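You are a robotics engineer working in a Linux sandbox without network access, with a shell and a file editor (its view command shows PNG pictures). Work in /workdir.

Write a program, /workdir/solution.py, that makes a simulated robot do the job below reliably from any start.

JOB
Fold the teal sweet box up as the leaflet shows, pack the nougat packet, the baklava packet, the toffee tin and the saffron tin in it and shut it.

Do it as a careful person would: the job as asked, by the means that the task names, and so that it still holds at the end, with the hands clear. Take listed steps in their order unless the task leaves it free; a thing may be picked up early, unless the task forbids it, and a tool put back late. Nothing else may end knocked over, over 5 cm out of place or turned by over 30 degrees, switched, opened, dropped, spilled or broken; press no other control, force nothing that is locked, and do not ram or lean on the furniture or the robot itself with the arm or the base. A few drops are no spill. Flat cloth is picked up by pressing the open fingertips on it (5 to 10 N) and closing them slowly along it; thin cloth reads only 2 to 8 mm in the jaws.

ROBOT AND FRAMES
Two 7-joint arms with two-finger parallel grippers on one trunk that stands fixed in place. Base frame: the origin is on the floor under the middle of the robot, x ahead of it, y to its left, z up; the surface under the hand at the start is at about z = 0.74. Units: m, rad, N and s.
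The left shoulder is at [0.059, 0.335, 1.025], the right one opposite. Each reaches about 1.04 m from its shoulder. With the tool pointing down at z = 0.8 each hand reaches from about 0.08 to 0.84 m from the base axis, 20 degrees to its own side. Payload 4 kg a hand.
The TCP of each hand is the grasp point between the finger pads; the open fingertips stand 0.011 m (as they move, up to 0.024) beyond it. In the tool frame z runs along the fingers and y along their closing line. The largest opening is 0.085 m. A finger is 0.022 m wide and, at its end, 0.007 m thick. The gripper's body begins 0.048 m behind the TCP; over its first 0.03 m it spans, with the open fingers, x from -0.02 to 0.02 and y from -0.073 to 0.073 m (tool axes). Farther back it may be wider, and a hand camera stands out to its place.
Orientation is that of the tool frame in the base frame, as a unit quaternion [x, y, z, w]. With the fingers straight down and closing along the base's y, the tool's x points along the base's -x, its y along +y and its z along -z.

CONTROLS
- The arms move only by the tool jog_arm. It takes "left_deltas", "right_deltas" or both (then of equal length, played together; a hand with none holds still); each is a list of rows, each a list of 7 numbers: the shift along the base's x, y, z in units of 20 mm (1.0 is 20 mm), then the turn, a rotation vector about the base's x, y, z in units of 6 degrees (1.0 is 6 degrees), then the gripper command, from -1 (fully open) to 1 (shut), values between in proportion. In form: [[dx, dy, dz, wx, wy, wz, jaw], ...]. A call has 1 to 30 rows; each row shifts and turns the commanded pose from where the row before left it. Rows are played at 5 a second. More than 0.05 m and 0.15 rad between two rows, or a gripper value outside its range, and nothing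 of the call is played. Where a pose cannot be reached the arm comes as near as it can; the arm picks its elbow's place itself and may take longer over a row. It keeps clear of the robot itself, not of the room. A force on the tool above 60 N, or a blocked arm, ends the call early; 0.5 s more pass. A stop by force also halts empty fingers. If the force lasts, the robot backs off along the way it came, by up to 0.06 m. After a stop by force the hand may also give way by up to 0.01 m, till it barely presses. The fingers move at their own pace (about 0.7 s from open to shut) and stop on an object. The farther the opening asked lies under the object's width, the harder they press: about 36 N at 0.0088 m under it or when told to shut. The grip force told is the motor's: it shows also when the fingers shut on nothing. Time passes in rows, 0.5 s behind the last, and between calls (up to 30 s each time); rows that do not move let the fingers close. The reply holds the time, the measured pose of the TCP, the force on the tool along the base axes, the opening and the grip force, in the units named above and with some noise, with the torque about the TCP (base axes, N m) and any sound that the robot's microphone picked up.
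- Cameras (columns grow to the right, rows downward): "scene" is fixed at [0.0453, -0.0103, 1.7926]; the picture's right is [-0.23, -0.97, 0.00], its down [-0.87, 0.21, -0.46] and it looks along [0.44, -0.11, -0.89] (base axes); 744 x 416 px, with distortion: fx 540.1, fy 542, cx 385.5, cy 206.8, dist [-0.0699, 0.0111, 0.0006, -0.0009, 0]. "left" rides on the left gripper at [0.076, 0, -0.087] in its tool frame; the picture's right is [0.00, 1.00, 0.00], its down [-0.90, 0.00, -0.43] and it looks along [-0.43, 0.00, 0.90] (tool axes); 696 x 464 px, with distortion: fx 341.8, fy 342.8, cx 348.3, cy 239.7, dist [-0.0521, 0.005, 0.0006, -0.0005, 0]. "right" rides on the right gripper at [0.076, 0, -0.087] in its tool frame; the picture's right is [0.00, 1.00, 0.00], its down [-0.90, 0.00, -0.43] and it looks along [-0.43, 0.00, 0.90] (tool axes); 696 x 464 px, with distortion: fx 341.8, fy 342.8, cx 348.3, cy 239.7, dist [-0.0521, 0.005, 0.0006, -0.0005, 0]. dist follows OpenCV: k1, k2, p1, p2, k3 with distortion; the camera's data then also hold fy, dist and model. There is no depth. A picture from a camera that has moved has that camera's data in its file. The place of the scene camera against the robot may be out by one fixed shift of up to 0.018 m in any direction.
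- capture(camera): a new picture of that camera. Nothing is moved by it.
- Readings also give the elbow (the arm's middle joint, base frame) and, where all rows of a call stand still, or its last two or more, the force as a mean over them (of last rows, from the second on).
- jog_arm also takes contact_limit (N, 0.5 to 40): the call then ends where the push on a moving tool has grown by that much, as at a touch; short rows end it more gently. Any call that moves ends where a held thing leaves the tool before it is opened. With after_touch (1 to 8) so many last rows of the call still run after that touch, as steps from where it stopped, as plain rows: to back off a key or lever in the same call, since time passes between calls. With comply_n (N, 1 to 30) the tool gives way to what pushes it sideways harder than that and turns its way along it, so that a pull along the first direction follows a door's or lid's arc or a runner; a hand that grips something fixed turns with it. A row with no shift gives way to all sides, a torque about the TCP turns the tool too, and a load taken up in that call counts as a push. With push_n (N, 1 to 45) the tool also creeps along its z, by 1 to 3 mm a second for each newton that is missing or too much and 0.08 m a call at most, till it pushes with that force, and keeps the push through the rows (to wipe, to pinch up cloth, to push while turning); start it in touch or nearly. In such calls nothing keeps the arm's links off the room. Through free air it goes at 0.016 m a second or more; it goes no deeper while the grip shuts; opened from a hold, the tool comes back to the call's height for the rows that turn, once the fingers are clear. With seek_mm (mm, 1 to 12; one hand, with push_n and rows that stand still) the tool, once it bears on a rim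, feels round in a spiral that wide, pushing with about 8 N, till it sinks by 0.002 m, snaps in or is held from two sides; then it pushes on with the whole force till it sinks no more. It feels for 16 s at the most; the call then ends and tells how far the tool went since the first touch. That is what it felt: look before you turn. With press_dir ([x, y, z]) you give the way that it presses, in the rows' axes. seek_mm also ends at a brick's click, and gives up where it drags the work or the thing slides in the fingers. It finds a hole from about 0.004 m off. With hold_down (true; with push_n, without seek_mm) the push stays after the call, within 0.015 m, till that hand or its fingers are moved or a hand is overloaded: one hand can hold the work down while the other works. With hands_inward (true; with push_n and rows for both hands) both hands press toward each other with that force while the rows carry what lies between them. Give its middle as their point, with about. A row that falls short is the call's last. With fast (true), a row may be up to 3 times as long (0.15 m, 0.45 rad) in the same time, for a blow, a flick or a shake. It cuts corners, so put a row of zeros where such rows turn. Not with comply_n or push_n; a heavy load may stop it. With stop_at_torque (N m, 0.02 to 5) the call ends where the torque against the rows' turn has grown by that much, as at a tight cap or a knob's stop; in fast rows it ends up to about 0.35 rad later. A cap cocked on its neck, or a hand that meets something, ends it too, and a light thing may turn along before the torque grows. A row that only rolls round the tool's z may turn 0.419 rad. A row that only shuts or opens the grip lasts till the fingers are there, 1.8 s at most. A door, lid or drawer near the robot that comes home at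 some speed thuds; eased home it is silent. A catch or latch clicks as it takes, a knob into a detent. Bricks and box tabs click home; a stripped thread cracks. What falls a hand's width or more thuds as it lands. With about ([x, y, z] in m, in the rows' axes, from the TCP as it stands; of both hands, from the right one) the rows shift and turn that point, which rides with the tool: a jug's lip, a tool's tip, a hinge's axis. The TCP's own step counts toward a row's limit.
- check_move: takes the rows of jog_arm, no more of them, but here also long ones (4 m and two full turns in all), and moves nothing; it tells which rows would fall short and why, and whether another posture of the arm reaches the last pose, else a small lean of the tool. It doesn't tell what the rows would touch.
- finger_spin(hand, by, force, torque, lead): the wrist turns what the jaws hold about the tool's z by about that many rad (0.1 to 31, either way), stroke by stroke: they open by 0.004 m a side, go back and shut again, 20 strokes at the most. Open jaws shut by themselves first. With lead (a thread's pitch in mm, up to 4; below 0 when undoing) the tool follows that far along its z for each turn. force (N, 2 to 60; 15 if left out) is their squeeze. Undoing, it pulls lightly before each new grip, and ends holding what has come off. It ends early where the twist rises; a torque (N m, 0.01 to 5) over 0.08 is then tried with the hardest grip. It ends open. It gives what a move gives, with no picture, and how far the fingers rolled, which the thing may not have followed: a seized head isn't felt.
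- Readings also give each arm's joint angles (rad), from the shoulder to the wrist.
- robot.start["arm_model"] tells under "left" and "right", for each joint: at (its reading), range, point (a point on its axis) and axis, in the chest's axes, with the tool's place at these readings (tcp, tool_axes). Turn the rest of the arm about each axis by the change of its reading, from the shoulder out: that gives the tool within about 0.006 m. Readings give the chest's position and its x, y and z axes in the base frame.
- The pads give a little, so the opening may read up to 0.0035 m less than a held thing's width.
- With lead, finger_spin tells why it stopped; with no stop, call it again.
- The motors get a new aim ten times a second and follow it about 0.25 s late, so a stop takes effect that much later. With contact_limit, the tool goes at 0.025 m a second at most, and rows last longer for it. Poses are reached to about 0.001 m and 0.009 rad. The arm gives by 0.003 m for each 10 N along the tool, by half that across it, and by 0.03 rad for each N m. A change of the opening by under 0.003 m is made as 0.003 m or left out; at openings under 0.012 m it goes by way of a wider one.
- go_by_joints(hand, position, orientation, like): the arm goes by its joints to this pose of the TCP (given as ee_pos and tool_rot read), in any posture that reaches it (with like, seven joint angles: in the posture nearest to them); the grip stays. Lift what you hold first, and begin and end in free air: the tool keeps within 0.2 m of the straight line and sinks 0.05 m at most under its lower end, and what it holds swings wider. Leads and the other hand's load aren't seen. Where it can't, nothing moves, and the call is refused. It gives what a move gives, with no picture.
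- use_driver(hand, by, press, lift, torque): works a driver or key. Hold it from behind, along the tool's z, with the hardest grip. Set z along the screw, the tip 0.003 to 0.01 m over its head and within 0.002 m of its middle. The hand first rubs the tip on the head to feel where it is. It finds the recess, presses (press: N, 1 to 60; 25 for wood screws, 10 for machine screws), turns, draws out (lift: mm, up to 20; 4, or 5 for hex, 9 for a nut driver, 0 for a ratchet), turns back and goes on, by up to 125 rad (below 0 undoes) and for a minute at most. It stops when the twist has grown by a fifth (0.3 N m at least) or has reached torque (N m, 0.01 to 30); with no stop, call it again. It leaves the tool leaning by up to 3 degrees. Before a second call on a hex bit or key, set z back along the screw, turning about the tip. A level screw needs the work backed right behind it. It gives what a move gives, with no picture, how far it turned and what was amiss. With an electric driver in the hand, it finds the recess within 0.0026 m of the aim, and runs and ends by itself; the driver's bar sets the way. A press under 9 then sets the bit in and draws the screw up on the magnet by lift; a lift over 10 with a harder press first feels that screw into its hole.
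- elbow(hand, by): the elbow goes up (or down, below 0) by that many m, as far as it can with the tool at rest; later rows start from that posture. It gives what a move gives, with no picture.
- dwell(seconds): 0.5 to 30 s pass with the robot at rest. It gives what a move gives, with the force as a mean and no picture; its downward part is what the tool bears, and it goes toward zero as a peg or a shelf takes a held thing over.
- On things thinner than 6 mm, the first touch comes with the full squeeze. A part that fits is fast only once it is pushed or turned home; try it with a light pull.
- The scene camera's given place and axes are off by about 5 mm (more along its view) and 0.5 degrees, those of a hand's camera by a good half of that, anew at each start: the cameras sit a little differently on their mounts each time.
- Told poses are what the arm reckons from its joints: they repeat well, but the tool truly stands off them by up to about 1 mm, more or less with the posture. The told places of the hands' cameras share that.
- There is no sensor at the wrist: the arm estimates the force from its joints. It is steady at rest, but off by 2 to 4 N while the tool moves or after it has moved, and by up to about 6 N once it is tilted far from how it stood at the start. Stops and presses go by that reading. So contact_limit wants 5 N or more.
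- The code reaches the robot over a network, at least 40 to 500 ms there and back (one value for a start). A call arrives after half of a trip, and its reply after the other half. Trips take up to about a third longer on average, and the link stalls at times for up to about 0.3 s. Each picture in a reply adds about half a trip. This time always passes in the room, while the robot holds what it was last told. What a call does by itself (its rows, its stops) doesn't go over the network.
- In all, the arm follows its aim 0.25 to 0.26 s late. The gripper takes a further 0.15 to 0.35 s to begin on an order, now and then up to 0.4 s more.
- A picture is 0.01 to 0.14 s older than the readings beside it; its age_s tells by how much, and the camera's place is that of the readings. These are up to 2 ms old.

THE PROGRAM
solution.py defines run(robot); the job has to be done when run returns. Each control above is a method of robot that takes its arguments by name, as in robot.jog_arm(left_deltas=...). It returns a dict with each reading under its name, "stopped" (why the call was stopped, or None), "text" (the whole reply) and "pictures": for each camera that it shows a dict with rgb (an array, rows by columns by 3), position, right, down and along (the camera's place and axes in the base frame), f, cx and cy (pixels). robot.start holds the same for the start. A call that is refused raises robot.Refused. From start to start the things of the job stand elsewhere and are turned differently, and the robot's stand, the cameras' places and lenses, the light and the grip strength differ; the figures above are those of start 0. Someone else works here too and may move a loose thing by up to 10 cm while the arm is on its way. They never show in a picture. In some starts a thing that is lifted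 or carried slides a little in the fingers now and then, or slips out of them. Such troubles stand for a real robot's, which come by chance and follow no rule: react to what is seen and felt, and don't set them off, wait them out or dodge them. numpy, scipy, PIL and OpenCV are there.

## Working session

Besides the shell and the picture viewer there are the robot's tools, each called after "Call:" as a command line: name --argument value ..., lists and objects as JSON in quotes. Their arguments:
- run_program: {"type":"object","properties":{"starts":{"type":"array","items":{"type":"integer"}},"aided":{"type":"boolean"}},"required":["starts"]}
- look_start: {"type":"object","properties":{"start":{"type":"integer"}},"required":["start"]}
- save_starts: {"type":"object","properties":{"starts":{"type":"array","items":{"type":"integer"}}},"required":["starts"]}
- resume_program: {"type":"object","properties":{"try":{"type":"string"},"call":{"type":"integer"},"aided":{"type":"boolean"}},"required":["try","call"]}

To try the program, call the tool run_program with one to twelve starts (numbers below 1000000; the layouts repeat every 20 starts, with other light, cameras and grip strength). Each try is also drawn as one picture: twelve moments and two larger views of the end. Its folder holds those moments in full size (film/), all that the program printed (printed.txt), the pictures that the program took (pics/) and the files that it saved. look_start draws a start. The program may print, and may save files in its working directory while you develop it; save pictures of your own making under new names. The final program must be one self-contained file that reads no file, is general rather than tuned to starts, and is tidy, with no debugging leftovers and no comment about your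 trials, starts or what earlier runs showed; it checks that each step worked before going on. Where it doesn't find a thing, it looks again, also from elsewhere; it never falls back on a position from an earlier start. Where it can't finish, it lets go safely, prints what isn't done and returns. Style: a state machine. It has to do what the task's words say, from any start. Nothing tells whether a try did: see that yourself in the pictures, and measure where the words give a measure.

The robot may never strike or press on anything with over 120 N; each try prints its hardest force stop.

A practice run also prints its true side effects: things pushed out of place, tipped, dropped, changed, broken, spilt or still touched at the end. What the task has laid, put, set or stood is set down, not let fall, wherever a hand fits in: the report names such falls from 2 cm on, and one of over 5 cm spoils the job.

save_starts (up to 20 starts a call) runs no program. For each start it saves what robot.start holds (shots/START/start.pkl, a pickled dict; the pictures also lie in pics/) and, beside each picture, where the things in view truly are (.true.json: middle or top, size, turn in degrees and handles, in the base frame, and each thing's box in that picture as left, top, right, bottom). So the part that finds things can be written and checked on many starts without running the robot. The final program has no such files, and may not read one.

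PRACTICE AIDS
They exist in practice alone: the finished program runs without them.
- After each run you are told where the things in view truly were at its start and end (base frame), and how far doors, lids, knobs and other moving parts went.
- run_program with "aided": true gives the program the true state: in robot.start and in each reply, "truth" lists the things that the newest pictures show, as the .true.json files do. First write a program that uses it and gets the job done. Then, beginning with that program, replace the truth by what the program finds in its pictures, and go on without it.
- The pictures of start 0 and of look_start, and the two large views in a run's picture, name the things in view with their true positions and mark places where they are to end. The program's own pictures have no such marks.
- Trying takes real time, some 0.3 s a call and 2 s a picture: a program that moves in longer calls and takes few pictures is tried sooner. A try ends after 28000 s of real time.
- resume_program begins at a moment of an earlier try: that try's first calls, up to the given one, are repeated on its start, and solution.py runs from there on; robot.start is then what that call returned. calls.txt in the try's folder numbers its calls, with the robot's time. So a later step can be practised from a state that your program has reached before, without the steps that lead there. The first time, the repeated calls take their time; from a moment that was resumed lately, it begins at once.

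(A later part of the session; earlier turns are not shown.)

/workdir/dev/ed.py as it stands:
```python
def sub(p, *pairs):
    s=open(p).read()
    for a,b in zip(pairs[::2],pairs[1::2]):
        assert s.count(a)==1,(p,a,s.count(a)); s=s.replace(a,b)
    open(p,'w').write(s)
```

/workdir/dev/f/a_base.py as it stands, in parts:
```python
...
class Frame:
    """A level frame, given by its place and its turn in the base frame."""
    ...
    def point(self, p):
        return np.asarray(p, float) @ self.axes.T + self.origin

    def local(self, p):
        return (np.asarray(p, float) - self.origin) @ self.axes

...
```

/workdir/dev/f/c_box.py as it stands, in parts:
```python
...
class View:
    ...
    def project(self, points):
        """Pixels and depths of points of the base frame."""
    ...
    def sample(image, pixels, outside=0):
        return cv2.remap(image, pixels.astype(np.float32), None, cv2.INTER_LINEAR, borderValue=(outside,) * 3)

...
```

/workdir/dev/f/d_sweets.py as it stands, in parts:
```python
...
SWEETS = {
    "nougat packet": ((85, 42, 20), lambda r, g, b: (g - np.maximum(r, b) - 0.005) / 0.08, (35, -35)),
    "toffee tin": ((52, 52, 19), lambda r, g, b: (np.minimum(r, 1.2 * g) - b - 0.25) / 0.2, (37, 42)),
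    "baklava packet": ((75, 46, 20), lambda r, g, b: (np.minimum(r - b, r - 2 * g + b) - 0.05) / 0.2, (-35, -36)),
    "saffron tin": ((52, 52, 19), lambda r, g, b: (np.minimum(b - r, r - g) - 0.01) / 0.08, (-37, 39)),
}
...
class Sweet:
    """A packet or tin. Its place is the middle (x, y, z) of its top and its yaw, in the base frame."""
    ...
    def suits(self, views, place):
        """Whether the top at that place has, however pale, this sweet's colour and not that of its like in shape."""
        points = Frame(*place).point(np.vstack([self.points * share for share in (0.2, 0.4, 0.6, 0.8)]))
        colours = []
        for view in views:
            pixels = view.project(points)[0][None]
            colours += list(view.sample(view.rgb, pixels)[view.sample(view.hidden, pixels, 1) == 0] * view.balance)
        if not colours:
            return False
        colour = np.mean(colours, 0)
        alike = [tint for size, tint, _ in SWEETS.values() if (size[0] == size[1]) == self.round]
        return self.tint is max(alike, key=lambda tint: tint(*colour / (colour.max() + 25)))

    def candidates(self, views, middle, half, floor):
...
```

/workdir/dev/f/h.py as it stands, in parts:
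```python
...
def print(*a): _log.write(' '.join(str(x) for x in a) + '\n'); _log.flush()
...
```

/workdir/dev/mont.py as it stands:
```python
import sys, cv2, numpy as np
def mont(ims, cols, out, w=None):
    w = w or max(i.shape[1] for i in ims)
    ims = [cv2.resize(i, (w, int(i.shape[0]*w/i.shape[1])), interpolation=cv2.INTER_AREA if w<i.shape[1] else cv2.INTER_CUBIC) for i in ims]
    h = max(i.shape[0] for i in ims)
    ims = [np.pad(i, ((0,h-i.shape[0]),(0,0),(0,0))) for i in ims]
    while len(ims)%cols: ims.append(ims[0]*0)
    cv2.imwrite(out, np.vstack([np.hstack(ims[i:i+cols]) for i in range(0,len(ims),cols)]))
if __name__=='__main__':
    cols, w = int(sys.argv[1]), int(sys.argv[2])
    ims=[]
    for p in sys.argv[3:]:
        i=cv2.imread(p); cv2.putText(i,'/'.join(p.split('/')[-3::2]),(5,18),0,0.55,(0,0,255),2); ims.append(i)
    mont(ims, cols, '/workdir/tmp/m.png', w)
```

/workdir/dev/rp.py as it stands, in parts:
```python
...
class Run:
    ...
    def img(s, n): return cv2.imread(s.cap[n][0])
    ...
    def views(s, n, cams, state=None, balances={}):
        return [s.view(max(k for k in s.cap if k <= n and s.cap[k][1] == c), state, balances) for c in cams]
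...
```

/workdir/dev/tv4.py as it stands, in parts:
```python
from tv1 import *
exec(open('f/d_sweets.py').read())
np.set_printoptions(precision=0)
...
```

View /workdir/runs/036_start41/film.png

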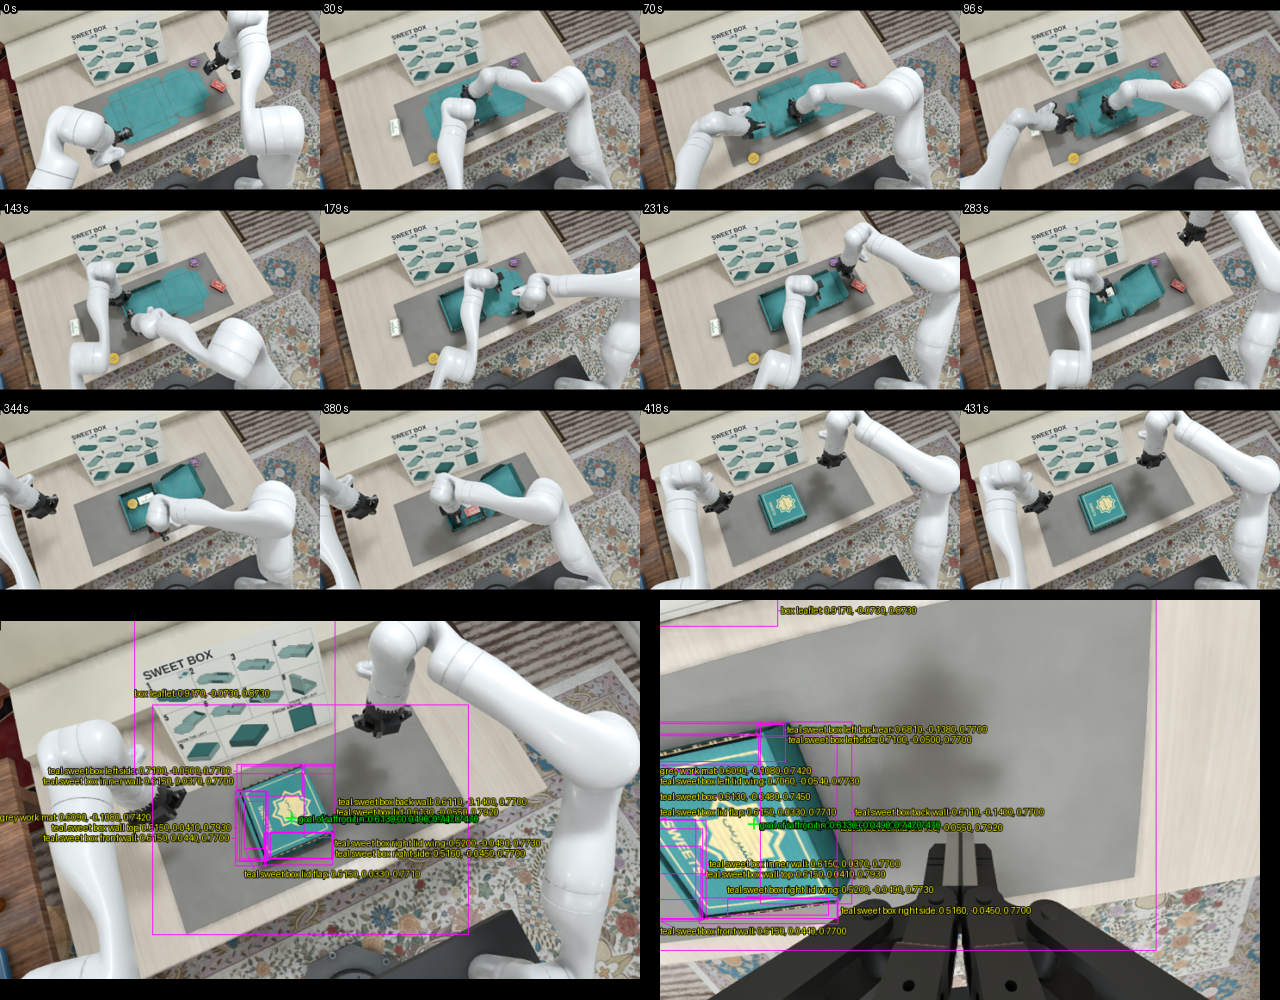

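```bash
cd /workdir/runs/036_start58; cat log.txt | cut -c1-210 | head -120
```

```text
== survey call 0 t0
  LOOK 0 ok=True q[472, 508] cpu0.14 at 505,126,743,1 err -0.7,-3.8,-0.2,0.2 
 1 t4 survey l -1,129,250 d-1,-1,0 F1,0,0 r 0,-261,249 d0,-1,-1 F1,-1,0 
  LOOK 4 ok=True q[511, 554] cpu0.15 at 506,129,743,1 err 0.0,-1.5,-0.5,0.0 
 5 t9 travel l -101,169,170 d-1,-1,0 F0,-2,0 r 40,-72,118 d0,0,0 F1,-1,0 
  LOOK 10 ok=True q[333, 361] cpu0.15 at 506,128,743,1 err -0.4,-1.7,-0.9,0.1 
== near_side call 10 t14
 11 t18 travel l -161,18,30 d0,0,0 F1,0,1 g24.0/0 r 41,-12,28 d1,0,0 F0,0,0 
  LOOK 14 ok=True q[201, 231] cpu0.14 at 506,129,743,1 err -0.2,-1.6,-1.0,0.0 
   STOP stopped in row 3 (left hand): the force on the tool passed its limit at 60 N (the readings are from after the 
 15 t21 land l -160,17,1 d0,0,0 F0,2,1 g24.0/0 r 39,-12,8 d0,0,0 F0,-1,3 
Setback in folding the near side up: stopped in row 3 (left hand): the force on the tool passed its limit at 60 N (the readings are from after the stop); the commanded pose is now the measured one
 16 t23 back_off l -159,17,91 d0,0,0 F0,1,-1 g24.0/0 r 26,-50,89 d1,0,-1 F0,0,0 
  LOOK 19 ok=True q[321, 341] cpu0.11 at 506,129,743,1 err -0.2,-1.6,-1.1,0.0 ns:1/0
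== near_side call 19 t23
 20 t26 travel l -161,19,30 d-1,1,0 F1,0,-1 g24.0/0 r 40,-12,27 d0,0,-1 F1,0,2 
  LOOK 23 ok=True q[211, 233] cpu0.11 at 506,129,743,1 err -0.2,-1.5,-1.0,0.0 
 24 t29 land l -159,16,1 d2,-2,7 F-2,0,21 g24.8/2 r 40,-13,7 d8,5,23 F2,1,28 
  LOOK 27 ok=True q[170, 177] cpu0.13 at 506,128,744,1 err -0.1,-1.7,0.2,0.0 
 28 t34 stroke l -148,18,26 d-6,0,-2 F-10,0,-2 g24.0/0 r 40,-13,6 d11,5,23 F6,3,28 ns=35
 29 t39 fold_pane l -124,17,85 d0,-1,1 F-2,2,-2 r 40,-13,6 d10,5,23 F4,2,29 ns=64
  LOOK 32 ok=True q[272, 298] cpu0.12 at 506,128,744,1 err 0.3,-1.6,0.2,-0.1 ns:63/64
== far_side call 32 t39
 33 t44 travel l 160,17,30 d0,-1,0 F1,1,0 g24.0/0 r -40,-12,28 d0,0,0 F1,0,1 
  LOOK 36 ok=True q[271, 290] cpu0.10 at 507,128,744,1 err 0.8,-1.6,0.2,-0.1 
 37 t47 land l 162,18,-1 d2,0,3 F0,1,6 g24.0/0 r -40,-13,6 d6,5,19 F2,0,28 
 38 t51 stroke l 147,22,25 d6,3,2 F10,1,-1 g24.5/1 r -41,-13,6 d3,5,18 F-2,1,28 Fs=33
 39 t57 fold_pane l 124,18,84 d1,0,0 F-1,0,-1 r -41,-13,6 d3,5,19 F-2,0,28 Fs=61
  LOOK 42 ok=True q[298, 325] cpu0.17 at 505,129,744,1 err 0.1,-2.1,0.2,-0.1 Fs:61/61
== front_ears call 42 t57
 43 t62 travel l 135,130,54 d1,0,0 F-1,1,0 r -41,-12,17 d-1,0,1 F0,-1,0 
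 44 t66 front_ear l 85,47,9 d-2,0,-1 F-3,3,-2 r -42,-13,6 d4,5,19 F-2,-2,31 Fs=44 Ffe=167
 45 t70 front_ear l 60,120,85 d-1,0,0 F-1,-1,0 Fs=47 Ffe=86
  LOOK 48 ok=True q[299, 327] cpu0.17 at 506,129,744,1 err 0.8,-1.6,0.2,0.0 Ffe:66/86
Setback in folding the front ears in: the far front ear didn't stay folded
 49 t73 back_off l 63,150,169 d0,0,0 F0,-1,-1 r -56,-52,86 d0,0,0 F0,0,-1 
  LOOK 52 ok=True q[397, 434] cpu0.16 at 506,130,744,1 err 0.4,-1.5,0.2,0.0 Ffe:66/86
== front_ears call 52 t73
 53 t78 travel l 134,131,54 d0,1,0 F0,0,-1 r -40,-13,16 d0,-1,0 F0,0,0 
 54 t82 front_ear l 85,48,9 d-2,0,-1 F-5,1,-1 r -42,-14,6 d4,4,20 F-1,-3,32 Fs=11 Ffe=149
 55 t86 front_ear l 60,119,84 d0,-1,-1 F-1,0,-1 Fs=34 Ffe=86
  LOOK 58 ok=True q[309, 337] cpu0.21 at 506,130,744,1 err 0.4,-1.4,0.2,-0.1 Ffe:84/86
 59 t91 travel l -135,130,53 d-1,0,-1 F1,-1,0 r -40,-11,16 d0,1,0 F0,0,0 
 60 t96 front_ear l -87,47,11 d0,-1,1 F1,-1,0 r -42,-13,6 d5,5,19 F-1,0,30 ns=55 nfe=169
 61 t99 front_ear l -60,120,86 d1,0,1 F0,0,-1 nfe=89
  LOOK 64 ok=True q[201, 222] cpu0.13 at 505,129,744,1 err -0.2,-1.6,0.2,0.0 nfe:88/89
== inner_wall call 64 t99
 65 t102 travel l 0,201,131 d0,1,1 F-1,0,0 
  LOOK 68 ok=True q[217, 248] cpu0.12 at 506,130,744,1 err 0.0,-1.2,0.2,0.0 
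  FIND 68 nou True *e0,0,0 f0.50 m0.17 true -20,346,9 y166.0 t5
  FIND 68 tof True *e1,1,0 f0.55 m0.56 true -85,240,9 y25.0 t0
  FIND 68 bak True *e-110,395,51 f0.45 m0.47 true -167,-433,10 y57.0 t0
  FIND 68 saf False true 104,-513,5 y81.0 t0
 69 t107 travel l -10,204,30 d0,-1,-1 F0,1,1 r -10,8,29 d0,0,0 F1,-1,0 
  LOOK 72 ok=True q[153, 163] cpu0.09 at 505,130,744,1 err -0.3,-1.4,0.2,0.0 
 73 t110 land l -9,205,0 d1,0,3 F-1,0,8 r -11,8,6 d6,6,21 F2,0,29 
 74 t113 stroke l -10,177,43 d1,5,2 F0,9,3 r -11,7,6 d6,4,20 F2,-3,31 wt=38 iw=19
 75 t116 inner_wal l -10,206,7 d0,0,0 F1,1,0 r -11,7,6 d6,6,21 F1,-2,31 wt=16 iw=4
 76 t118 inner_wal l -9,127,26 d1,3,2 F2,4,1 wt=43 iw=93
 77 t120 inner_wal l -10,178,80 d0,0,0 F0,-1,-1 wt=20 iw=46
  LOOK 80 ok=True q[154, 193] cpu0.16 at 506,129,744,1 err 0.3,-1.6,0.2,-0.1 wt:36/20 iw:36/46
== front_wall call 80 t120
 81 t124 travel l -12,173,67 d0,0,0 F1,-1,-3 g44.0/0 r -12,8,17 d0,0,0 F0,0,0 
 82 t126 front_wal l -12,149,19 d-1,0,0 F0,0,0 g44.0/0 r -14,7,6 d5,5,21 F-2,-1,30 
 83 t129 front_wal l -12,153,19 d0,4,0 F-1,5,-1 g2.7/17 fw=3 iw=41
 84 t133 front_wal l -12,136,97 d0,1,1 F1,1,-2 g26.0/0 fw=32 iw=36
  LOOK 87 ok=True q[198, 244] cpu0.22 at 507,131,744,1 err 0.5,-0.4,0.2,0.2 fw:31/32 wt:35/19
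== roll_over call 87 t133
 88 t136 travel l 35,181,75 d0,1,0 F0,0,0 r -112,-39,83 d0,1,0 F2,0,1 g44.0/0 
  LOOK 93 ok=True q[288, 341] cpu0.16 at 506,130,744,1 err 0.5,-0.6,0.2,0.1 wt:33/19
 94 t142 roll_over l 35,166,31 d0,0,-1 F1,0,-1 
 95 t144 pinch r -113,-20,18 d-1,0,0 F0,-1,1 g44.0/0 
 96 t146 pinch r -95,-20,22 d3,2,10 F-1,-1,14 g2.7/17 ns=90
 97 t148 roll_over l 35,89,62 d0,1,0 F-1,2,0 fw=84 iw=40 Ffe=105
 98 t150 roll_over l 35,53,59 d0,0,0 F-2,2,4 fw=90 wt=29 iw=58 Ffe=129
 99 t152 release r -97,-35,84 d-1,0,1 F0,0,-1 g21.9/0 ns=79 nfe=93
 100 t154 pinch r 118,-59,20 d5,-4,2 F4,-4,4 g45.6/3 iw=60 Fs=21 Ffe=122
 101 t156 pinch r 97,-55,19 d0,0,1 F1,0,0 Fs=19
Setback in rolling the front wall over the ears: the fingers missed the side wall
 102 t159 back_off l 39,82,144 d-1,0,0 F0,0,-2 r 97,-87,103 d0,-1,0 F0,0,0 fw=51 wt=20 iw=42 nfe=88 Fs=34 Ffe=87
  LOOK 105 ok=True q[342, 446] cpu0.13 at 508,130,744,0 err 0.6,-1.8,0.2,0.0 wt:36/20 iw:34/42 ns:61/79
== roll_over call 105 t159
 106 t163 travel l 35,181,74 d0,1,-1 F0,0,-1 r -112,-41,84 d1,-1,1 F1,-1,0 g44.4/0 ns=64
  LOOK 111 ok=True q[307, 354] cpu0.13 at 508,131,744,1 err 0.7,-0.6,0.2,-0.1 wt:36/20 iw:34/42
 112 t167 roll_over l 35,166,32 d0,0,0 F0,-1,1 
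 113 t168 pinch r -113,-20,18 d0,0,0 F0,-1,1 g44.4/0 
 114 t171 pinch r -96,-21,20 d2,1,8 F-3,-2,13 g2.7/18 ns=90
 115 t173 roll_over l 35,88,63 d0,0,1 F-1,1,2 fw=83 iw=40 Ffe=103
 116 t175 roll_over l 35,53,60 d0,0,1 F0,1,1 fw=90 wt=29 iw=56 nfe=90 Ffe=127
 117 t177 release r -97,-35,84 d-1,0,1 F1,0,0 g21.9/0 ns=79 nfe=94
 118 t179 pinch r 117,-58,20 d4,-3,2 F3,-3,5 g44.9/2 iw=58 Fs=21 Ffe=120
 119 t182 pinch r 96,-55,18 d-1,0,0 F1,-1,1 wt=27 nfe=96 Fs=15
Setback in rolling the front wall over the ears: the fingers missed the side wall
 120 t184 back_off l 41,81,146 d0,0,0 F-1,-1,0 r 96,-86,102 d0,0,0 F0,-1,0 fw=52 wt=20 iw=42 nfe=87 Fs=34 Ffe=87
  LOOK 123 ok=True q[34, 460, 329, 455] cpu0.92 at 488,155,744,-13 err 0.2,-1.6,0.2,0.0 wt:32/20 iw:31/42 ns:62/79
== roll_over call 123 t184
 124 t189 travel l 34,180,75 d-1,0,0 F0,1,0 r -113,-40,83 d0,0,0 F1,-1,0 g44.0/0 ns=64
  LOOK 129 ok=True q[255, 364] cpu0.17 at 488,155,744,-13 err 0.0,-0.6,0.2,0.2 wt:29/20 iw:30/42
 130 t194 roll_over l 36,166,32 d1,0,0 F0,2,-1 
 131 t195 pinch r -112,-19,17 d0,1,-1 F0,-2,2 g44.0/0 
 132 t197 pinch r -97,-19,19 d1,3,8 F-2,0,12 g2.7/18 ns=90
 133 t200 roll_over l 35,88,63 d0,0,1 F-1,3,0 fw=86 iw=39 nfe=89 Ffe=106
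 134 t201 roll_over l 36,52,60 d1,-1,1 F1,1,2 fw=90 wt=29 iw=57 Ffe=128
 135 t204 release r -96,-35,83 d0,0,0 F0,0,0 g21.9/0 ns=79 nfe=93
 136 t206 pinch r 116,-56,18 d4,-1,0 F3,-2,3 g45.2/2 iw=59 Fs=26 Ffe=124
   STOP stopped in row 7 (right hand): the held thing left the tool; the commanded pose is now the measured one
 138 t209 move l 36,53,60 d1,0,1 F0,1,1 r 97,-54,19 d0,1,1 F2,-1,2 iw=61 Fs=16 Ffe=120
 138 t209 pinch r 97,-54,19 d0,1,1 F2,-1,2 
Setback in rolling the front wall over the ears: the fingers missed the side wall
 139 t211 back_off l 42,82,146 d0,1,1 F2,1,-1 r 97,-86,104 d0,0,0 F1,0,0 fw=52 wt=20 iw=42 ns=64 nfe=88 Fs=34 Ffe=87
  LOOK 142 ok=True q[28, 464, 338, 429] cpu0.85 at 472,188,744,-27 err 0.2,-1.5,0.2,-0.2 wt:31/20 iw:32/42
== roll_over call 142 t211
 143 t216 travel l 35,181,75 d0,1,0 F0,0,0 r -112,-40,84 d0,0,1 F0,0,0 g44.4/0 
  LOOK 148 ok=True q[289, 361] cpu0.12 at 472,189,744,-27 err 0.0,-1.1,0.2,0.0 wt:30/20 iw:31/42
 149 t221 roll_over l 35,165,31 d0,-1,-1 F-1,1,1 
 150 t223 pinch r -113,-20,18 d0,0,0 F-1,0,0 g44.4/0 
 151 t225 pinch r -97,-19,18 d1,3,7 F-1,2,10 g3.2/6 ns=89
 152 t227 roll_over l 35,88,62 d0,0,0 F0,2,0 fw=86 iw=39 Ffe=106
 153 t229 roll_over l 36,53,59 d1,0,0 F0,1,2 fw=90 wt=29 iw=58 nfe=90 Ffe=129
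 154 t231 release r -97,-35,83 d-1,0,0 F0,1,0 g21.9/0 ns=79 nfe=94
```

View /workdir/runs/036_start58/film.png

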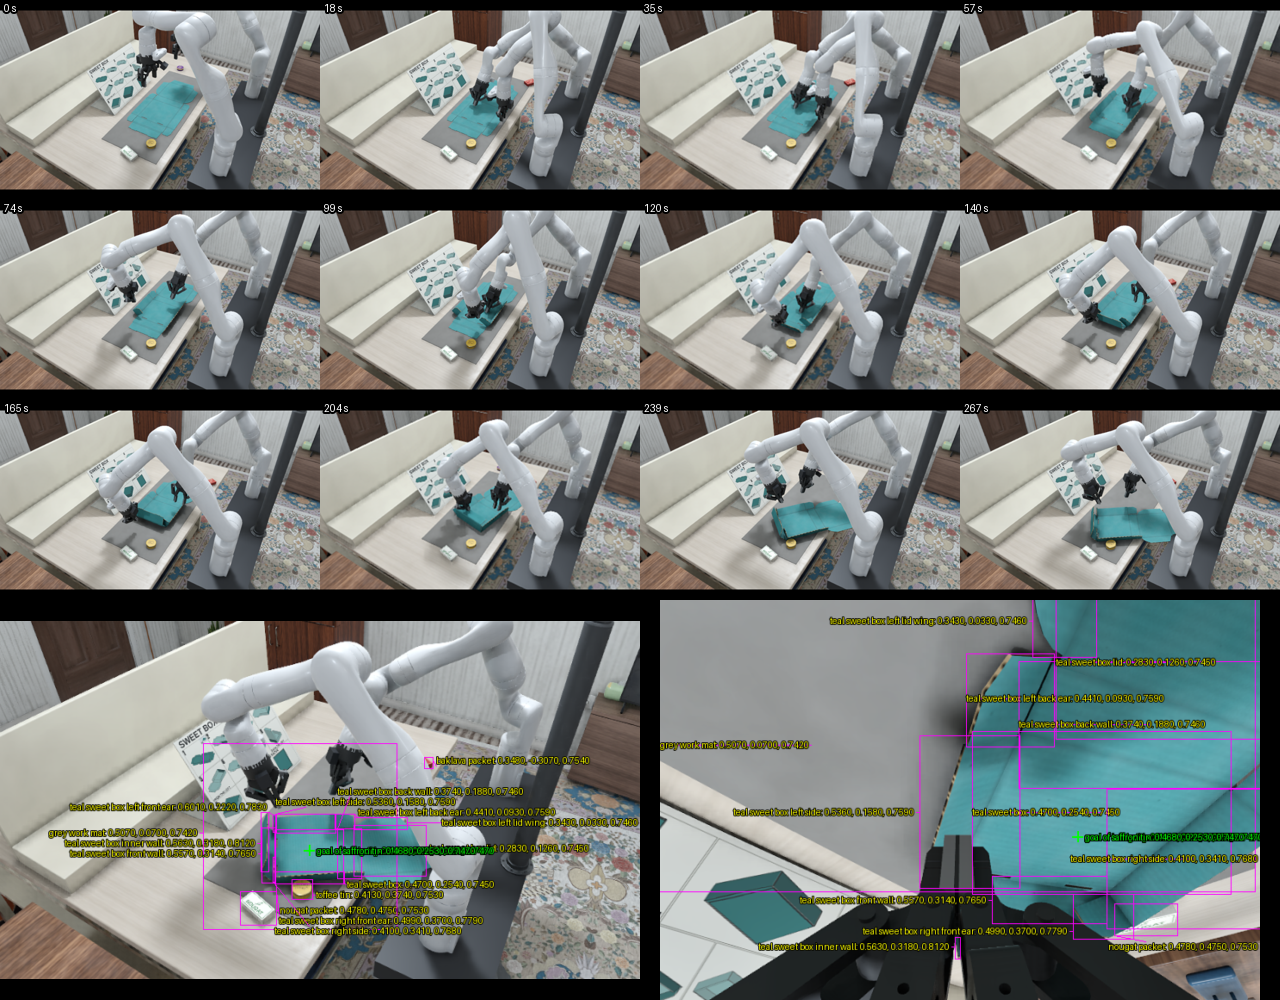

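```bash
cd /workdir/dev; cat ts.py; cat rp.py; ls /workdir/runs/036_start42/pics | sed -n '230,262p' | tr '\n' ' '
```

```text
"""Sweet finder on all recorded find events."""
from rp import *
np.set_printoptions(precision=2)
rows=[]; rng=np.random.default_rng(0)
for d in sys.argv[1:]:
    r=Run(d); seen=set()
    for e in r.ev:
        if e[0]!='find': continue
        _,n,cams,name,mid,half,floor,state,bal,t=e
        if not t: continue
        wide=np.size(half)>1
        vs=r.views(n,cams if wide else cams[:1],state,bal); tp=np.array(t['centre'])*1000
        key=(name,tuple((np.hstack([v.place for v in vs])/30).round()),tuple((tp/10).round()))
        if key in seen: continue
        seen.add(key); s=Sweet(name)
        if not wide: s.place=np.array([*(tp[:2]+rng.uniform(-8,8,2)),0,0])
        c=[(np.linalg.norm(p[:2]-tp[:2]),f,m,s.suits(vs,p)) for p,f,m in s.candidates(vs,mid,half,floor)]
        intray=np.abs(Frame(*state[:4]).local(tp)[:2]).max()<95
        rows.append((d[-2:],n,name[:3],'wide' if wide else 'tray' if intray else 'close',c))
pickle.dump(rows,open('/workdir/tmp/ts.pkl','wb'))
for kind in ('close','tray','wide'):
    for nm in ('nou','tof','bak','saf'):
        R_=[x for x in rows if x[2]==nm and x[3]==kind]
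        good=[max([c for c in x[4] if c[0]<9 and c[3]],key=lambda c:c[1],default=None) for x in R_]
        bad=[(round(c[1],2),round(float(c[2]),2),int(c[0])) for x in R_ for c in x[4] if c[0]>=9 and c[3]]
        print(kind,nm,len(R_),'miss',[x[:2] for x,g in zip(R_,good) if g is None][:6],'fits',np.sort([g[1] for g in good if g])[:5],'err',round(max([g[0] for g in good if g],default=0),1),'bad',[tuple(map(float,b)) for b in sorted(bad)[-3:]])
"""Replay of a run's looks: rp.load(dir) -> (captures by harness call number, events)."""
import pickle, json, glob, os, numpy as np, cv2, time, sys
for f in ('a_base','c_box','d_sweets'): exec(open(f'/workdir/dev/f/{f}.py').read())
from mont import mont
np.set_printoptions(suppress=True, linewidth=200, precision=1)
class Run:
    def __init__(s, d):
        s.d = d = '/workdir/runs/' + d; s.ev = []; s.cap = {}
        pics = sorted(p for p in glob.glob(d + '/pics/*.png') if not os.path.basename(p).startswith('000'))
        with open(d + '/looks.pkl', 'rb') as f:
            while True:
                try: e = pickle.load(f)
                except EOFError: break
                if e[0] == 'capture':
                    p = pics[len(s.cap)]; assert e[2] in p; s.cap[e[1]] = (p, e[2], e[3])
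                elif e[1]: s.ev.append(e)
    def img(s, n): return cv2.imread(s.cap[n][0])
    def view(s, n, state=None, balances={}):
        p, cam, r = s.cap[n]; pic = json.load(open(p[:-4] + '.json')); pic['rgb'] = cv2.imread(p)[..., ::-1]
        v = View(cam, pic, limbs(r, cam)); v.readings = r
        if state is not None: v.mount(state[MOUNT[cam]])
        v.balance = balances.get(cam, v.balance); return v
    def views(s, n, cams, state=None, balances={}):
        return [s.view(max(k for k in s.cap if k <= n and s.cap[k][1] == c), state, balances) for c in cams]
if __name__ == '__main__':
    ims = []; R_ = {}
    for a in sys.argv[3:]:
        d, ns = a.split(':'); r = Run(d)
        ims += [r.img(int(n)) for n in ns.split(',')]
    mont(ims, int(sys.argv[1]), '/workdir/tmp/m.png', int(sys.argv[2]))
250_right.png 252_left.json 252_left.png 254_left.json 254_left.png 260_scene.json 260_scene.png 261_left.json 261_left.png 265_left.json 265_left.png 267_scene.json 267_scene.png 268_left.json 268_left.png 269_right.json 269_right.png 271_scene.json 271_scene.png 272_left.json 272_left.png 273_right.json 273_right.png 275_left.json 275_left.png 277_scene.json 277_scene.png 278_left.json 278_left.png 279_right.json 279_right.png 281_scene.json 281_scene.png 
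```

```bash
cd /workdir/dev; cat > q1.py <<'E'
from rp import *
np.set_printoptions(precision=2)
r=Run('036_start42')
for e in r.ev:
    if e[0]=='find' and e[1] in (204,246,256,227,185):
        _,n,cams,name,mid,half,floor,state,bal,t=e
        vs=r.views(n,cams,state,bal); s=Sweet(name); tp=np.array(t['centre'])*1000
        place=np.array([*tp[:2],tp[2]+10,t['yaw']])
        points = Frame(*place).point(np.vstack([s.points * share for share in (0.2, 0.4, 0.6, 0.8)]))
        for view in vs:
            px=view.project(points)[0][None]
            vis=view.sample(view.hidden,px,1)==0
            print(n,name,view.name,vis.mean(),view.sample(view.rgb,px)[0].mean(0),view.balance, px[0].mean(0))
ims=[]
for n in (204,246):
    v=r.view(n); im=r.img(n).copy(); im[v.hidden>0]=im[v.hidden>0]*0.6+np.array([0,0,100]); ims.append(im)
mont(ims,2,'/workdir/tmp/m.png',600)
E
python3 q1.py
```

```text
185 nougat packet scene 1.0 [228.45 225.46 207.61] [0.92 1.01 1.09] [136.71 264.81]
185 nougat packet left 1.0 [250.87 253.63 251.21] [0.98 0.99 1.03] [344.33  86.59]
185 nougat packet right 0.0 [0. 0. 0.] [0.96 1.01 1.04] [-291.26  221.5 ]
204 nougat packet left 1.0 [253.2  254.09 253.32] [0.98 0.99 1.03] [343.61 213.74]
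227 nougat packet left 1.0 [254.25 254.64 254.27] [0.98 0.99 1.03] [344.86 215.  ]
246 toffee tin left 1.0 [249.46 246.27 231.64] [0.98 0.99 1.03] [343.73 211.41]
256 toffee tin left 1.0 [249.77 245.92 229.92] [0.98 0.99 1.03] [346.1  216.66]
```

View /workdir/tmp/m.png

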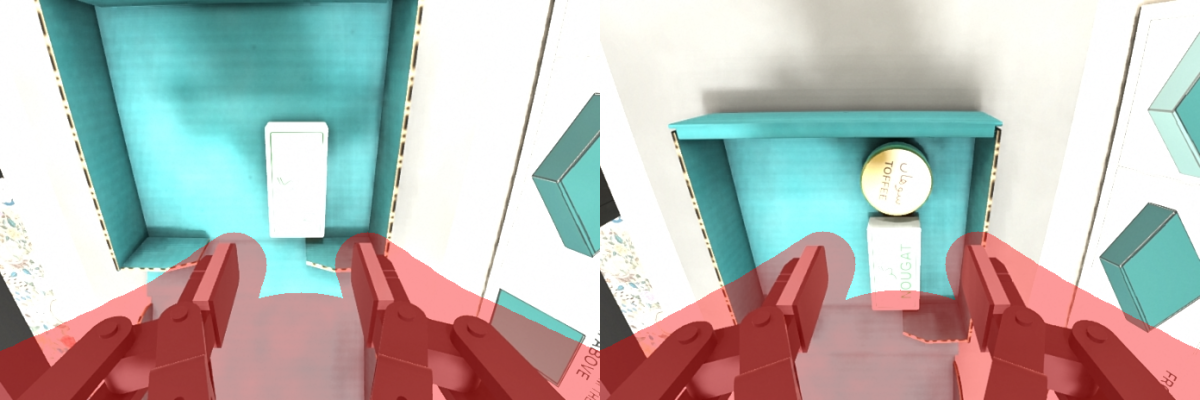

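```bash
cd /workdir/dev; cat > q2.py <<'E'
from rp import *
np.set_printoptions(precision=2)
out={}
for d in sorted(os.listdir('/workdir/runs')):
    if d[:3] not in('035','036'): continue
    r=Run(d)
    for e in r.ev:
        if e[0]!='find': continue
        _,n,cams,name,mid,half,floor,state,bal,t=e
        if not t: continue
        wide=np.size(half)>1
        vs=r.views(n,cams if wide else cams[:1],state,bal); s=Sweet(name); tp=np.array(t['centre'])*1000
        place=np.array([*tp[:2],tp[2]+10,t['yaw']])
        points = Frame(*place).point(np.vstack([s.points * share for share in (0.2, 0.4, 0.6, 0.8)]))
        cs=[]
        for view in vs:
            px=view.project(points)[0][None]
            cs+=list(view.sample(view.rgb,px)[view.sample(view.hidden,px,1)==0]*view.balance)
        if len(cs)<20: continue
        c=np.mean(cs,0); c1=c/(c.max()+25)
        out.setdefault(name,[]).append((c1[1]-c1[2],c1[1]-c1[0],c.max(),*[tint(*c1) for _,tint,_ in SWEETS.values()]))
for k,v in out.items():
    v=np.array(v); print(k,len(v)); 
    for i,nm in enumerate(['g-b','g-r','max','nou','tof','bak','saf']): print('   ',nm,np.percentile(v[:,i],[0,3,10,50,90,97,100]))
E
python3 q2.py
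```

```text
nougat packet 111
    g-b [-0.03 -0.03 -0.02 -0.    0.04  0.04  0.05]
    g-r [-0.01  0.01  0.01  0.04  0.05  0.06  0.07]
    max [187.32 195.31 209.22 233.82 250.57 258.98 261.67]
    nou [-0.48 -0.45 -0.3  -0.07  0.28  0.4   0.41]
    tof [-1.65 -1.61 -1.59 -1.41 -1.24 -1.15 -1.07]
    bak [-0.7  -0.67 -0.62 -0.51 -0.39 -0.35 -0.26]
    saf [-0.98 -0.89 -0.79 -0.58 -0.31 -0.24 -0.09]
toffee tin 116
    g-b [0.02 0.03 0.13 0.32 0.39 0.39 0.4 ]
    g-r [-0.13 -0.12 -0.12 -0.09 -0.03 -0.01 -0.  ]
    max [170.09 187.91 195.16 216.05 236.04 245.12 246.25]
    nou [-1.7  -1.59 -1.54 -1.19 -0.43 -0.14 -0.1 ]
    tof [-1.15 -1.05 -0.32  0.75  1.27  1.3   1.42]
    bak [-1.84 -1.69 -1.6  -1.35 -0.6  -0.38 -0.31]
    saf [-6.79 -6.49 -6.42 -5.12 -2.46 -0.63 -0.37]
baklava packet 63
    g-b [-0.04 -0.01  0.01  0.03  0.04  0.04  0.05]
    g-r [-0.39 -0.38 -0.36 -0.33 -0.2  -0.05 -0.05]
    max [138.47 146.64 157.14 188.02 220.64 265.68 266.45]
    nou [-4.88 -4.79 -4.6  -4.15 -2.59 -0.68 -0.67]
    tof [-1.09 -0.85 -0.64 -0.58 -0.54 -0.52 -0.51]
    bak [-0.18 -0.17  0.71  1.28  1.41  1.48  1.52]
    saf [-5.32 -5.31 -5.08 -4.47 -2.58 -1.13 -0.54]
saffron tin 143
    g-b [-0.28 -0.26 -0.23 -0.21 -0.15 -0.11 -0.1 ]
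    g-r [-0.17 -0.15 -0.14 -0.13 -0.09 -0.05 -0.03]
    max [ 88.94  92.16  99.68 129.22 173.85 188.21 207.43]
    nou [-3.54 -3.32 -2.96 -2.66 -1.97 -1.49 -1.36]
    tof [-2.05 -1.96 -1.81 -1.7  -1.53 -1.5  -1.47]
    bak [-0.83 -0.81 -0.8  -0.64 -0.51 -0.47 -0.44]
    saf [0.22 0.39 0.49 0.84 1.23 1.25 1.34]
```

```bash
cd /workdir/dev; R=$(ls /workdir/runs | grep -E '^03[56]_'); python3 ts.py $R; cp f/d_sweets.py old/d_sweets036.py; python3 - <<'E'
from ed import sub
sub('f/d_sweets.py','''        """Whether the top at that place has, however pale, this sweet's colour and not that of its like in shape."""''','''        """Whether the top at that place may be this sweet's: glare can bleach it, but not give it another's colour."""''')
sub('f/d_sweets.py','''        colour = np.mean(colours, 0)
        alike = [tint for size, tint, _ in SWEETS.values() if (size[0] == size[1]) == self.round]
        return self.tint is max(alike, key=lambda tint: tint(*colour / (colour.max() + 25)))
''','''        colour = np.mean(colours, 0)
        tints = {name: tint(*colour / (colour.max() + 25)) for name, (_, tint, _) in SWEETS.items()}
        return max(tints.values()) <= max(tints[self.name], 0.1)
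''')
E
echo; python3 ts.py $R
```

```text
close nou 27 miss [] fits [0.39 0.42 0.51 0.52 0.54] err 2.4 bad [(0.37, 0.04, 9.0)]
close tof 26 miss [] fits [0.55 0.57 0.57 0.58 0.58] err 3.4 bad []
close bak 21 miss [('49', 229)] fits [0.61 0.61 0.61 0.62 0.63] err 2.3 bad [(0.43, 0.07, 36.0), (0.46, 0.05, 35.0), (0.54, 0.09, 33.0)]
close saf 33 miss [] fits [0.49 0.5  0.5  0.51 0.51] err 4.5 bad []
tray nou 23 miss [('46', 237), ('46', 255), ('42', 204)] fits [0.56 0.56 0.57 0.57 0.58] err 4.1 bad [(0.23, 0.06, 26.0), (0.29, 0.07, 33.0), (0.48, 0.06, 378.0)]
tray tof 12 miss [('42', 246)] fits [0.57 0.58 0.59 0.62 0.63] err 3.4 bad [(0.2, 0.04, 14.0), (0.22, 0.09, 15.0), (0.25, 0.09, 15.0)]
tray bak 10 miss [] fits [0.67 0.67 0.68 0.68 0.69] err 2.6 bad [(0.33, 0.08, 31.0), (0.34, 0.07, 34.0), (0.35, 0.16, 30.0)]
tray saf 9 miss [] fits [0.54 0.59 0.59 0.59 0.59] err 2.3 bad [(0.27, 0.14, 30.0), (0.27, 0.27, 14.0), (0.29, 0.27, 30.0)]
wide nou 52 miss [('43', 49), ('45', 177), ('46', 144), ('46', 176), ('46', 203), ('46', 230)] fits [0.39 0.4  0.41 0.45 0.46] err 6.1 bad [(0.46, 0.04, 507.0), (0.46, 0.05, 52.0), (0.46, 0.06, 53.0)]
wide tof 52 miss [('40', 197), ('46', 144), ('49', 154), ('51', 49)] fits [0.39 0.41 0.43 0.44 0.46] err 4.1 bad [(0.17, 0.05, 699.0), (0.19, 0.04, 319.0), (0.26, 0.2, 20.0)]
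wide bak 39 miss [('40', 49), ('43', 49), ('46', 49), ('46', 144), ('49', 59), ('49', 226)] fits [0.51 0.52 0.53 0.53 0.54] err 4.3 bad [(0.48, 0.07, 710.0), (0.51, 0.06, 126.0), (0.52, 0.04, 865.0)]
wide saf 55 miss [('40', 49), ('43', 49), ('43', 281), ('46', 49), ('49', 260), ('51', 49)] fits [0.29 0.35 0.36 0.38 0.42] err 6.7 bad [(0.13, 0.06, 78.0), (0.17, 0.06, 43.0), (0.28, 0.13, 24.0)]

close nou 27 miss [] fits [0.39 0.42 0.51 0.52 0.54] err 2.4 bad [(0.36, 0.04, 134.0), (0.37, 0.04, 9.0), (0.41, 0.04, 160.0)]
close tof 26 miss [] fits [0.55 0.57 0.57 0.58 0.58] err 3.4 bad []
close bak 21 miss [('49', 229)] fits [0.61 0.61 0.61 0.62 0.63] err 2.3 bad [(0.43, 0.07, 36.0), (0.46, 0.05, 35.0), (0.54, 0.09, 33.0)]
close saf 33 miss [] fits [0.49 0.5  0.5  0.51 0.51] err 4.5 bad []
tray nou 23 miss [('46', 237), ('46', 255)] fits [0.56 0.56 0.57 0.57 0.58] err 4.1 bad [(0.23, 0.06, 26.0), (0.29, 0.07, 33.0), (0.48, 0.06, 378.0)]
tray tof 12 miss [] fits [0.57 0.58 0.59 0.61 0.62] err 3.4 bad [(0.2, 0.04, 14.0), (0.22, 0.09, 15.0), (0.25, 0.09, 15.0)]
tray bak 10 miss [] fits [0.67 0.67 0.68 0.68 0.69] err 2.6 bad [(0.35, 0.16, 30.0), (0.41, 0.08, 44.0), (0.43, 0.5, 32.0)]
tray saf 9 miss [] fits [0.54 0.59 0.59 0.59 0.59] err 2.3 bad [(0.27, 0.14, 30.0), (0.27, 0.27, 14.0), (0.29, 0.27, 30.0)]
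wide nou 52 miss [('43', 49), ('45', 177), ('46', 144), ('46', 176), ('46', 203), ('46', 230)] fits [0.39 0.4  0.41 0.45 0.46] err 6.1 bad [(0.46, 0.04, 507.0), (0.46, 0.05, 52.0), (0.46, 0.06, 53.0)]
wide tof 52 miss [('40', 197), ('46', 144), ('49', 154), ('51', 49)] fits [0.39 0.41 0.43 0.44 0.46] err 4.1 bad [(0.17, 0.05, 699.0), (0.19, 0.04, 319.0), (0.26, 0.2, 20.0)]
wide bak 39 miss [('40', 49), ('43', 49), ('46', 49), ('46', 144), ('49', 59), ('49', 226)] fits [0.51 0.52 0.53 0.53 0.54] err 4.3 bad [(0.51, 0.1, 603.0), (0.52, 0.04, 865.0), (0.52, 0.09, 604.0)]
wide saf 55 miss [('40', 49), ('43', 49), ('43', 281), ('46', 49), ('49', 260), ('51', 49)] fits [0.29 0.35 0.36 0.38 0.42] err 6.7 bad [(0.13, 0.06, 78.0), (0.16, 0.09, 102.0), (0.28, 0.13, 24.0)]
```

```bash
cd /workdir/dev; grep -E "FIND" /workdir/runs/036_start42/log.txt | head -16 | cut -c1-190; python3 rp.py 3 430 036_start42:183,184,188,191,193,200
```

```text
  FIND 49 nou False true 118,345,8 y2.0 t7
  FIND 49 tof True *e2,1,0 f0.56 m0.84 true -126,284,9 y-130.0 t0
  FIND 49 bak False true -132,-395,10 y83.0 t0
  FIND 49 saf True *e-2,2,0 f0.55 m0.81 true 129,-422,9 y72.0 t0
  FIND 153 nou True e-206,-597,74 f0.28 m0.08 *e3,0,0 f0.52 m0.07 e-31,-415,16 f0.30 m0.05 true 118,344,8 y2.0 t7
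  FIND 153 tof True *e0,1,0 f0.58 m0.92 e1,1,0 f0.58 m0.10 true -126,283,9 y-130.0 t0
  FIND 153 bak True *e-1,1,1 f0.53 m0.91 true -132,-396,10 y83.0 t0
  FIND 153 saf True *e-3,0,0 f0.48 m0.59 e-2,-1,0 f0.48 m0.10 true 130,-422,9 y72.0 t0
  FIND 185 nou False e-185,-569,37 f0.20 m0.06 e-30,-415,82 f0.28 m0.05 e-211,-284,46 f0.25 m0.05 e2,1,1 f0.39 m0.10 true 118,343,8 y1.0 t7
  FIND 189 nou True e-198,-413,-73 f0.33 m0.08 e-30,-407,76 f0.32 m0.07 e3,1,-1 f0.52 m0.07 *e3,1,-1 f0.52 m0.10 true 119,343,8 y1.0 t7
  FIND 191 nou True *e2,1,1 f0.42 m0.14 e1,1,1 f0.42 m0.10 true 119,343,8 y1.0 t7
  FIND 193 nou True *e1,1,1 f0.39 m0.19 e1,2,1 f0.39 m0.10 true 119,343,8 y1.0 t7
  FIND 204 nou False e0,0,-1 f0.62 m0.10 true 34,-32,13 y91.0 t0
  FIND 212 nou True e-126,-193,6 f0.23 m0.06 e43,-21,-1 f0.38 m0.06 e-131,-17,32 f0.27 m0.05 *e-1,-1,-1 f0.47 m0.10 true 34,-34,13 y91.0 t0
  FIND 214 nou True *e0,0,-1 f0.64 m0.10 true 34,-34,13 y91.0 t0
  FIND 216 nou True e0,0,-1 f0.66 m0.06 *e0,0,-1 f0.68 m0.10 true 34,-34,13 y91.0 t0
```

View /workdir/tmp/m.png

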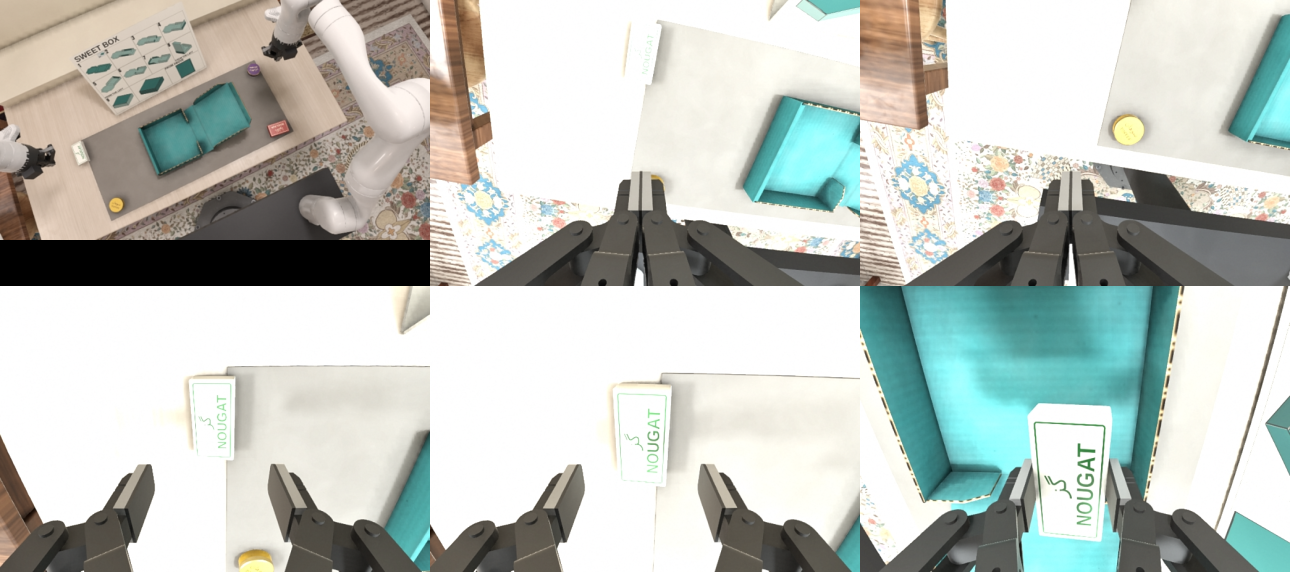

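```bash
cd /workdir/dev; cat > mv.py <<'E'
"""Sweets or box that moved between looks."""
from rp import *
for d in sorted(os.listdir('/workdir/runs')):
    if d[:3] not in sys.argv[1:]: continue
    r=Run(d); last={}
    for e in r.ev:
        if e[0]=='find' and e[-1]:
            p=np.array(e[-1]['centre'][:2])*1000; name=e[3]
            intray=np.abs(Frame(*e[7][:4]).local([*p,0])[:2]).max()<95
        elif e[0]=='follow' and e[7] is not None: p=e[7][:2]; name='box'; intray=False
        else: continue
        if name in last and np.linalg.norm(p-last[name][0])>8 and not intray: print(d,name,last[name][1],e[1],last[name][0],p)
        last[name]=p,e[1]
E
python3 mv.py 035 036; sed -n '/pack call 22/,/tuck/p' /workdir/runs/036_start51/log.txt | cut -c1-170 | head -70
```

```text
035_start40 toffee tin 206 216 [412. 365.] [440. 284.]
035_start49 box 305 311 [497. 192.] [504. 203.]
035_start49 box 315 321 [504. 203.] [512. 215.]
035_start49 box 325 331 [512. 215.] [519. 228.]
035_start49 box 335 341 [519. 228.] [527. 245.]
035_start53 saffron tin 241 251 [ 610. -300.] [ 578. -293.]
036_start51 saffron tin 238 250 [ 580. -454.] [ 568. -458.]
036_start51 saffron tin 254 267 [ 568. -458.] [ 427. -476.]
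036_start58 box 111 123 [506.8 131.9] [487.9 156.1]
036_start58 box 129 142 [488. 156.] [471.8 189.9]
036_start58 box 148 161 [472. 190.] [465.  223.8]
036_start58 box 167 179 [465.  223.9] [469.8 253.8]
```

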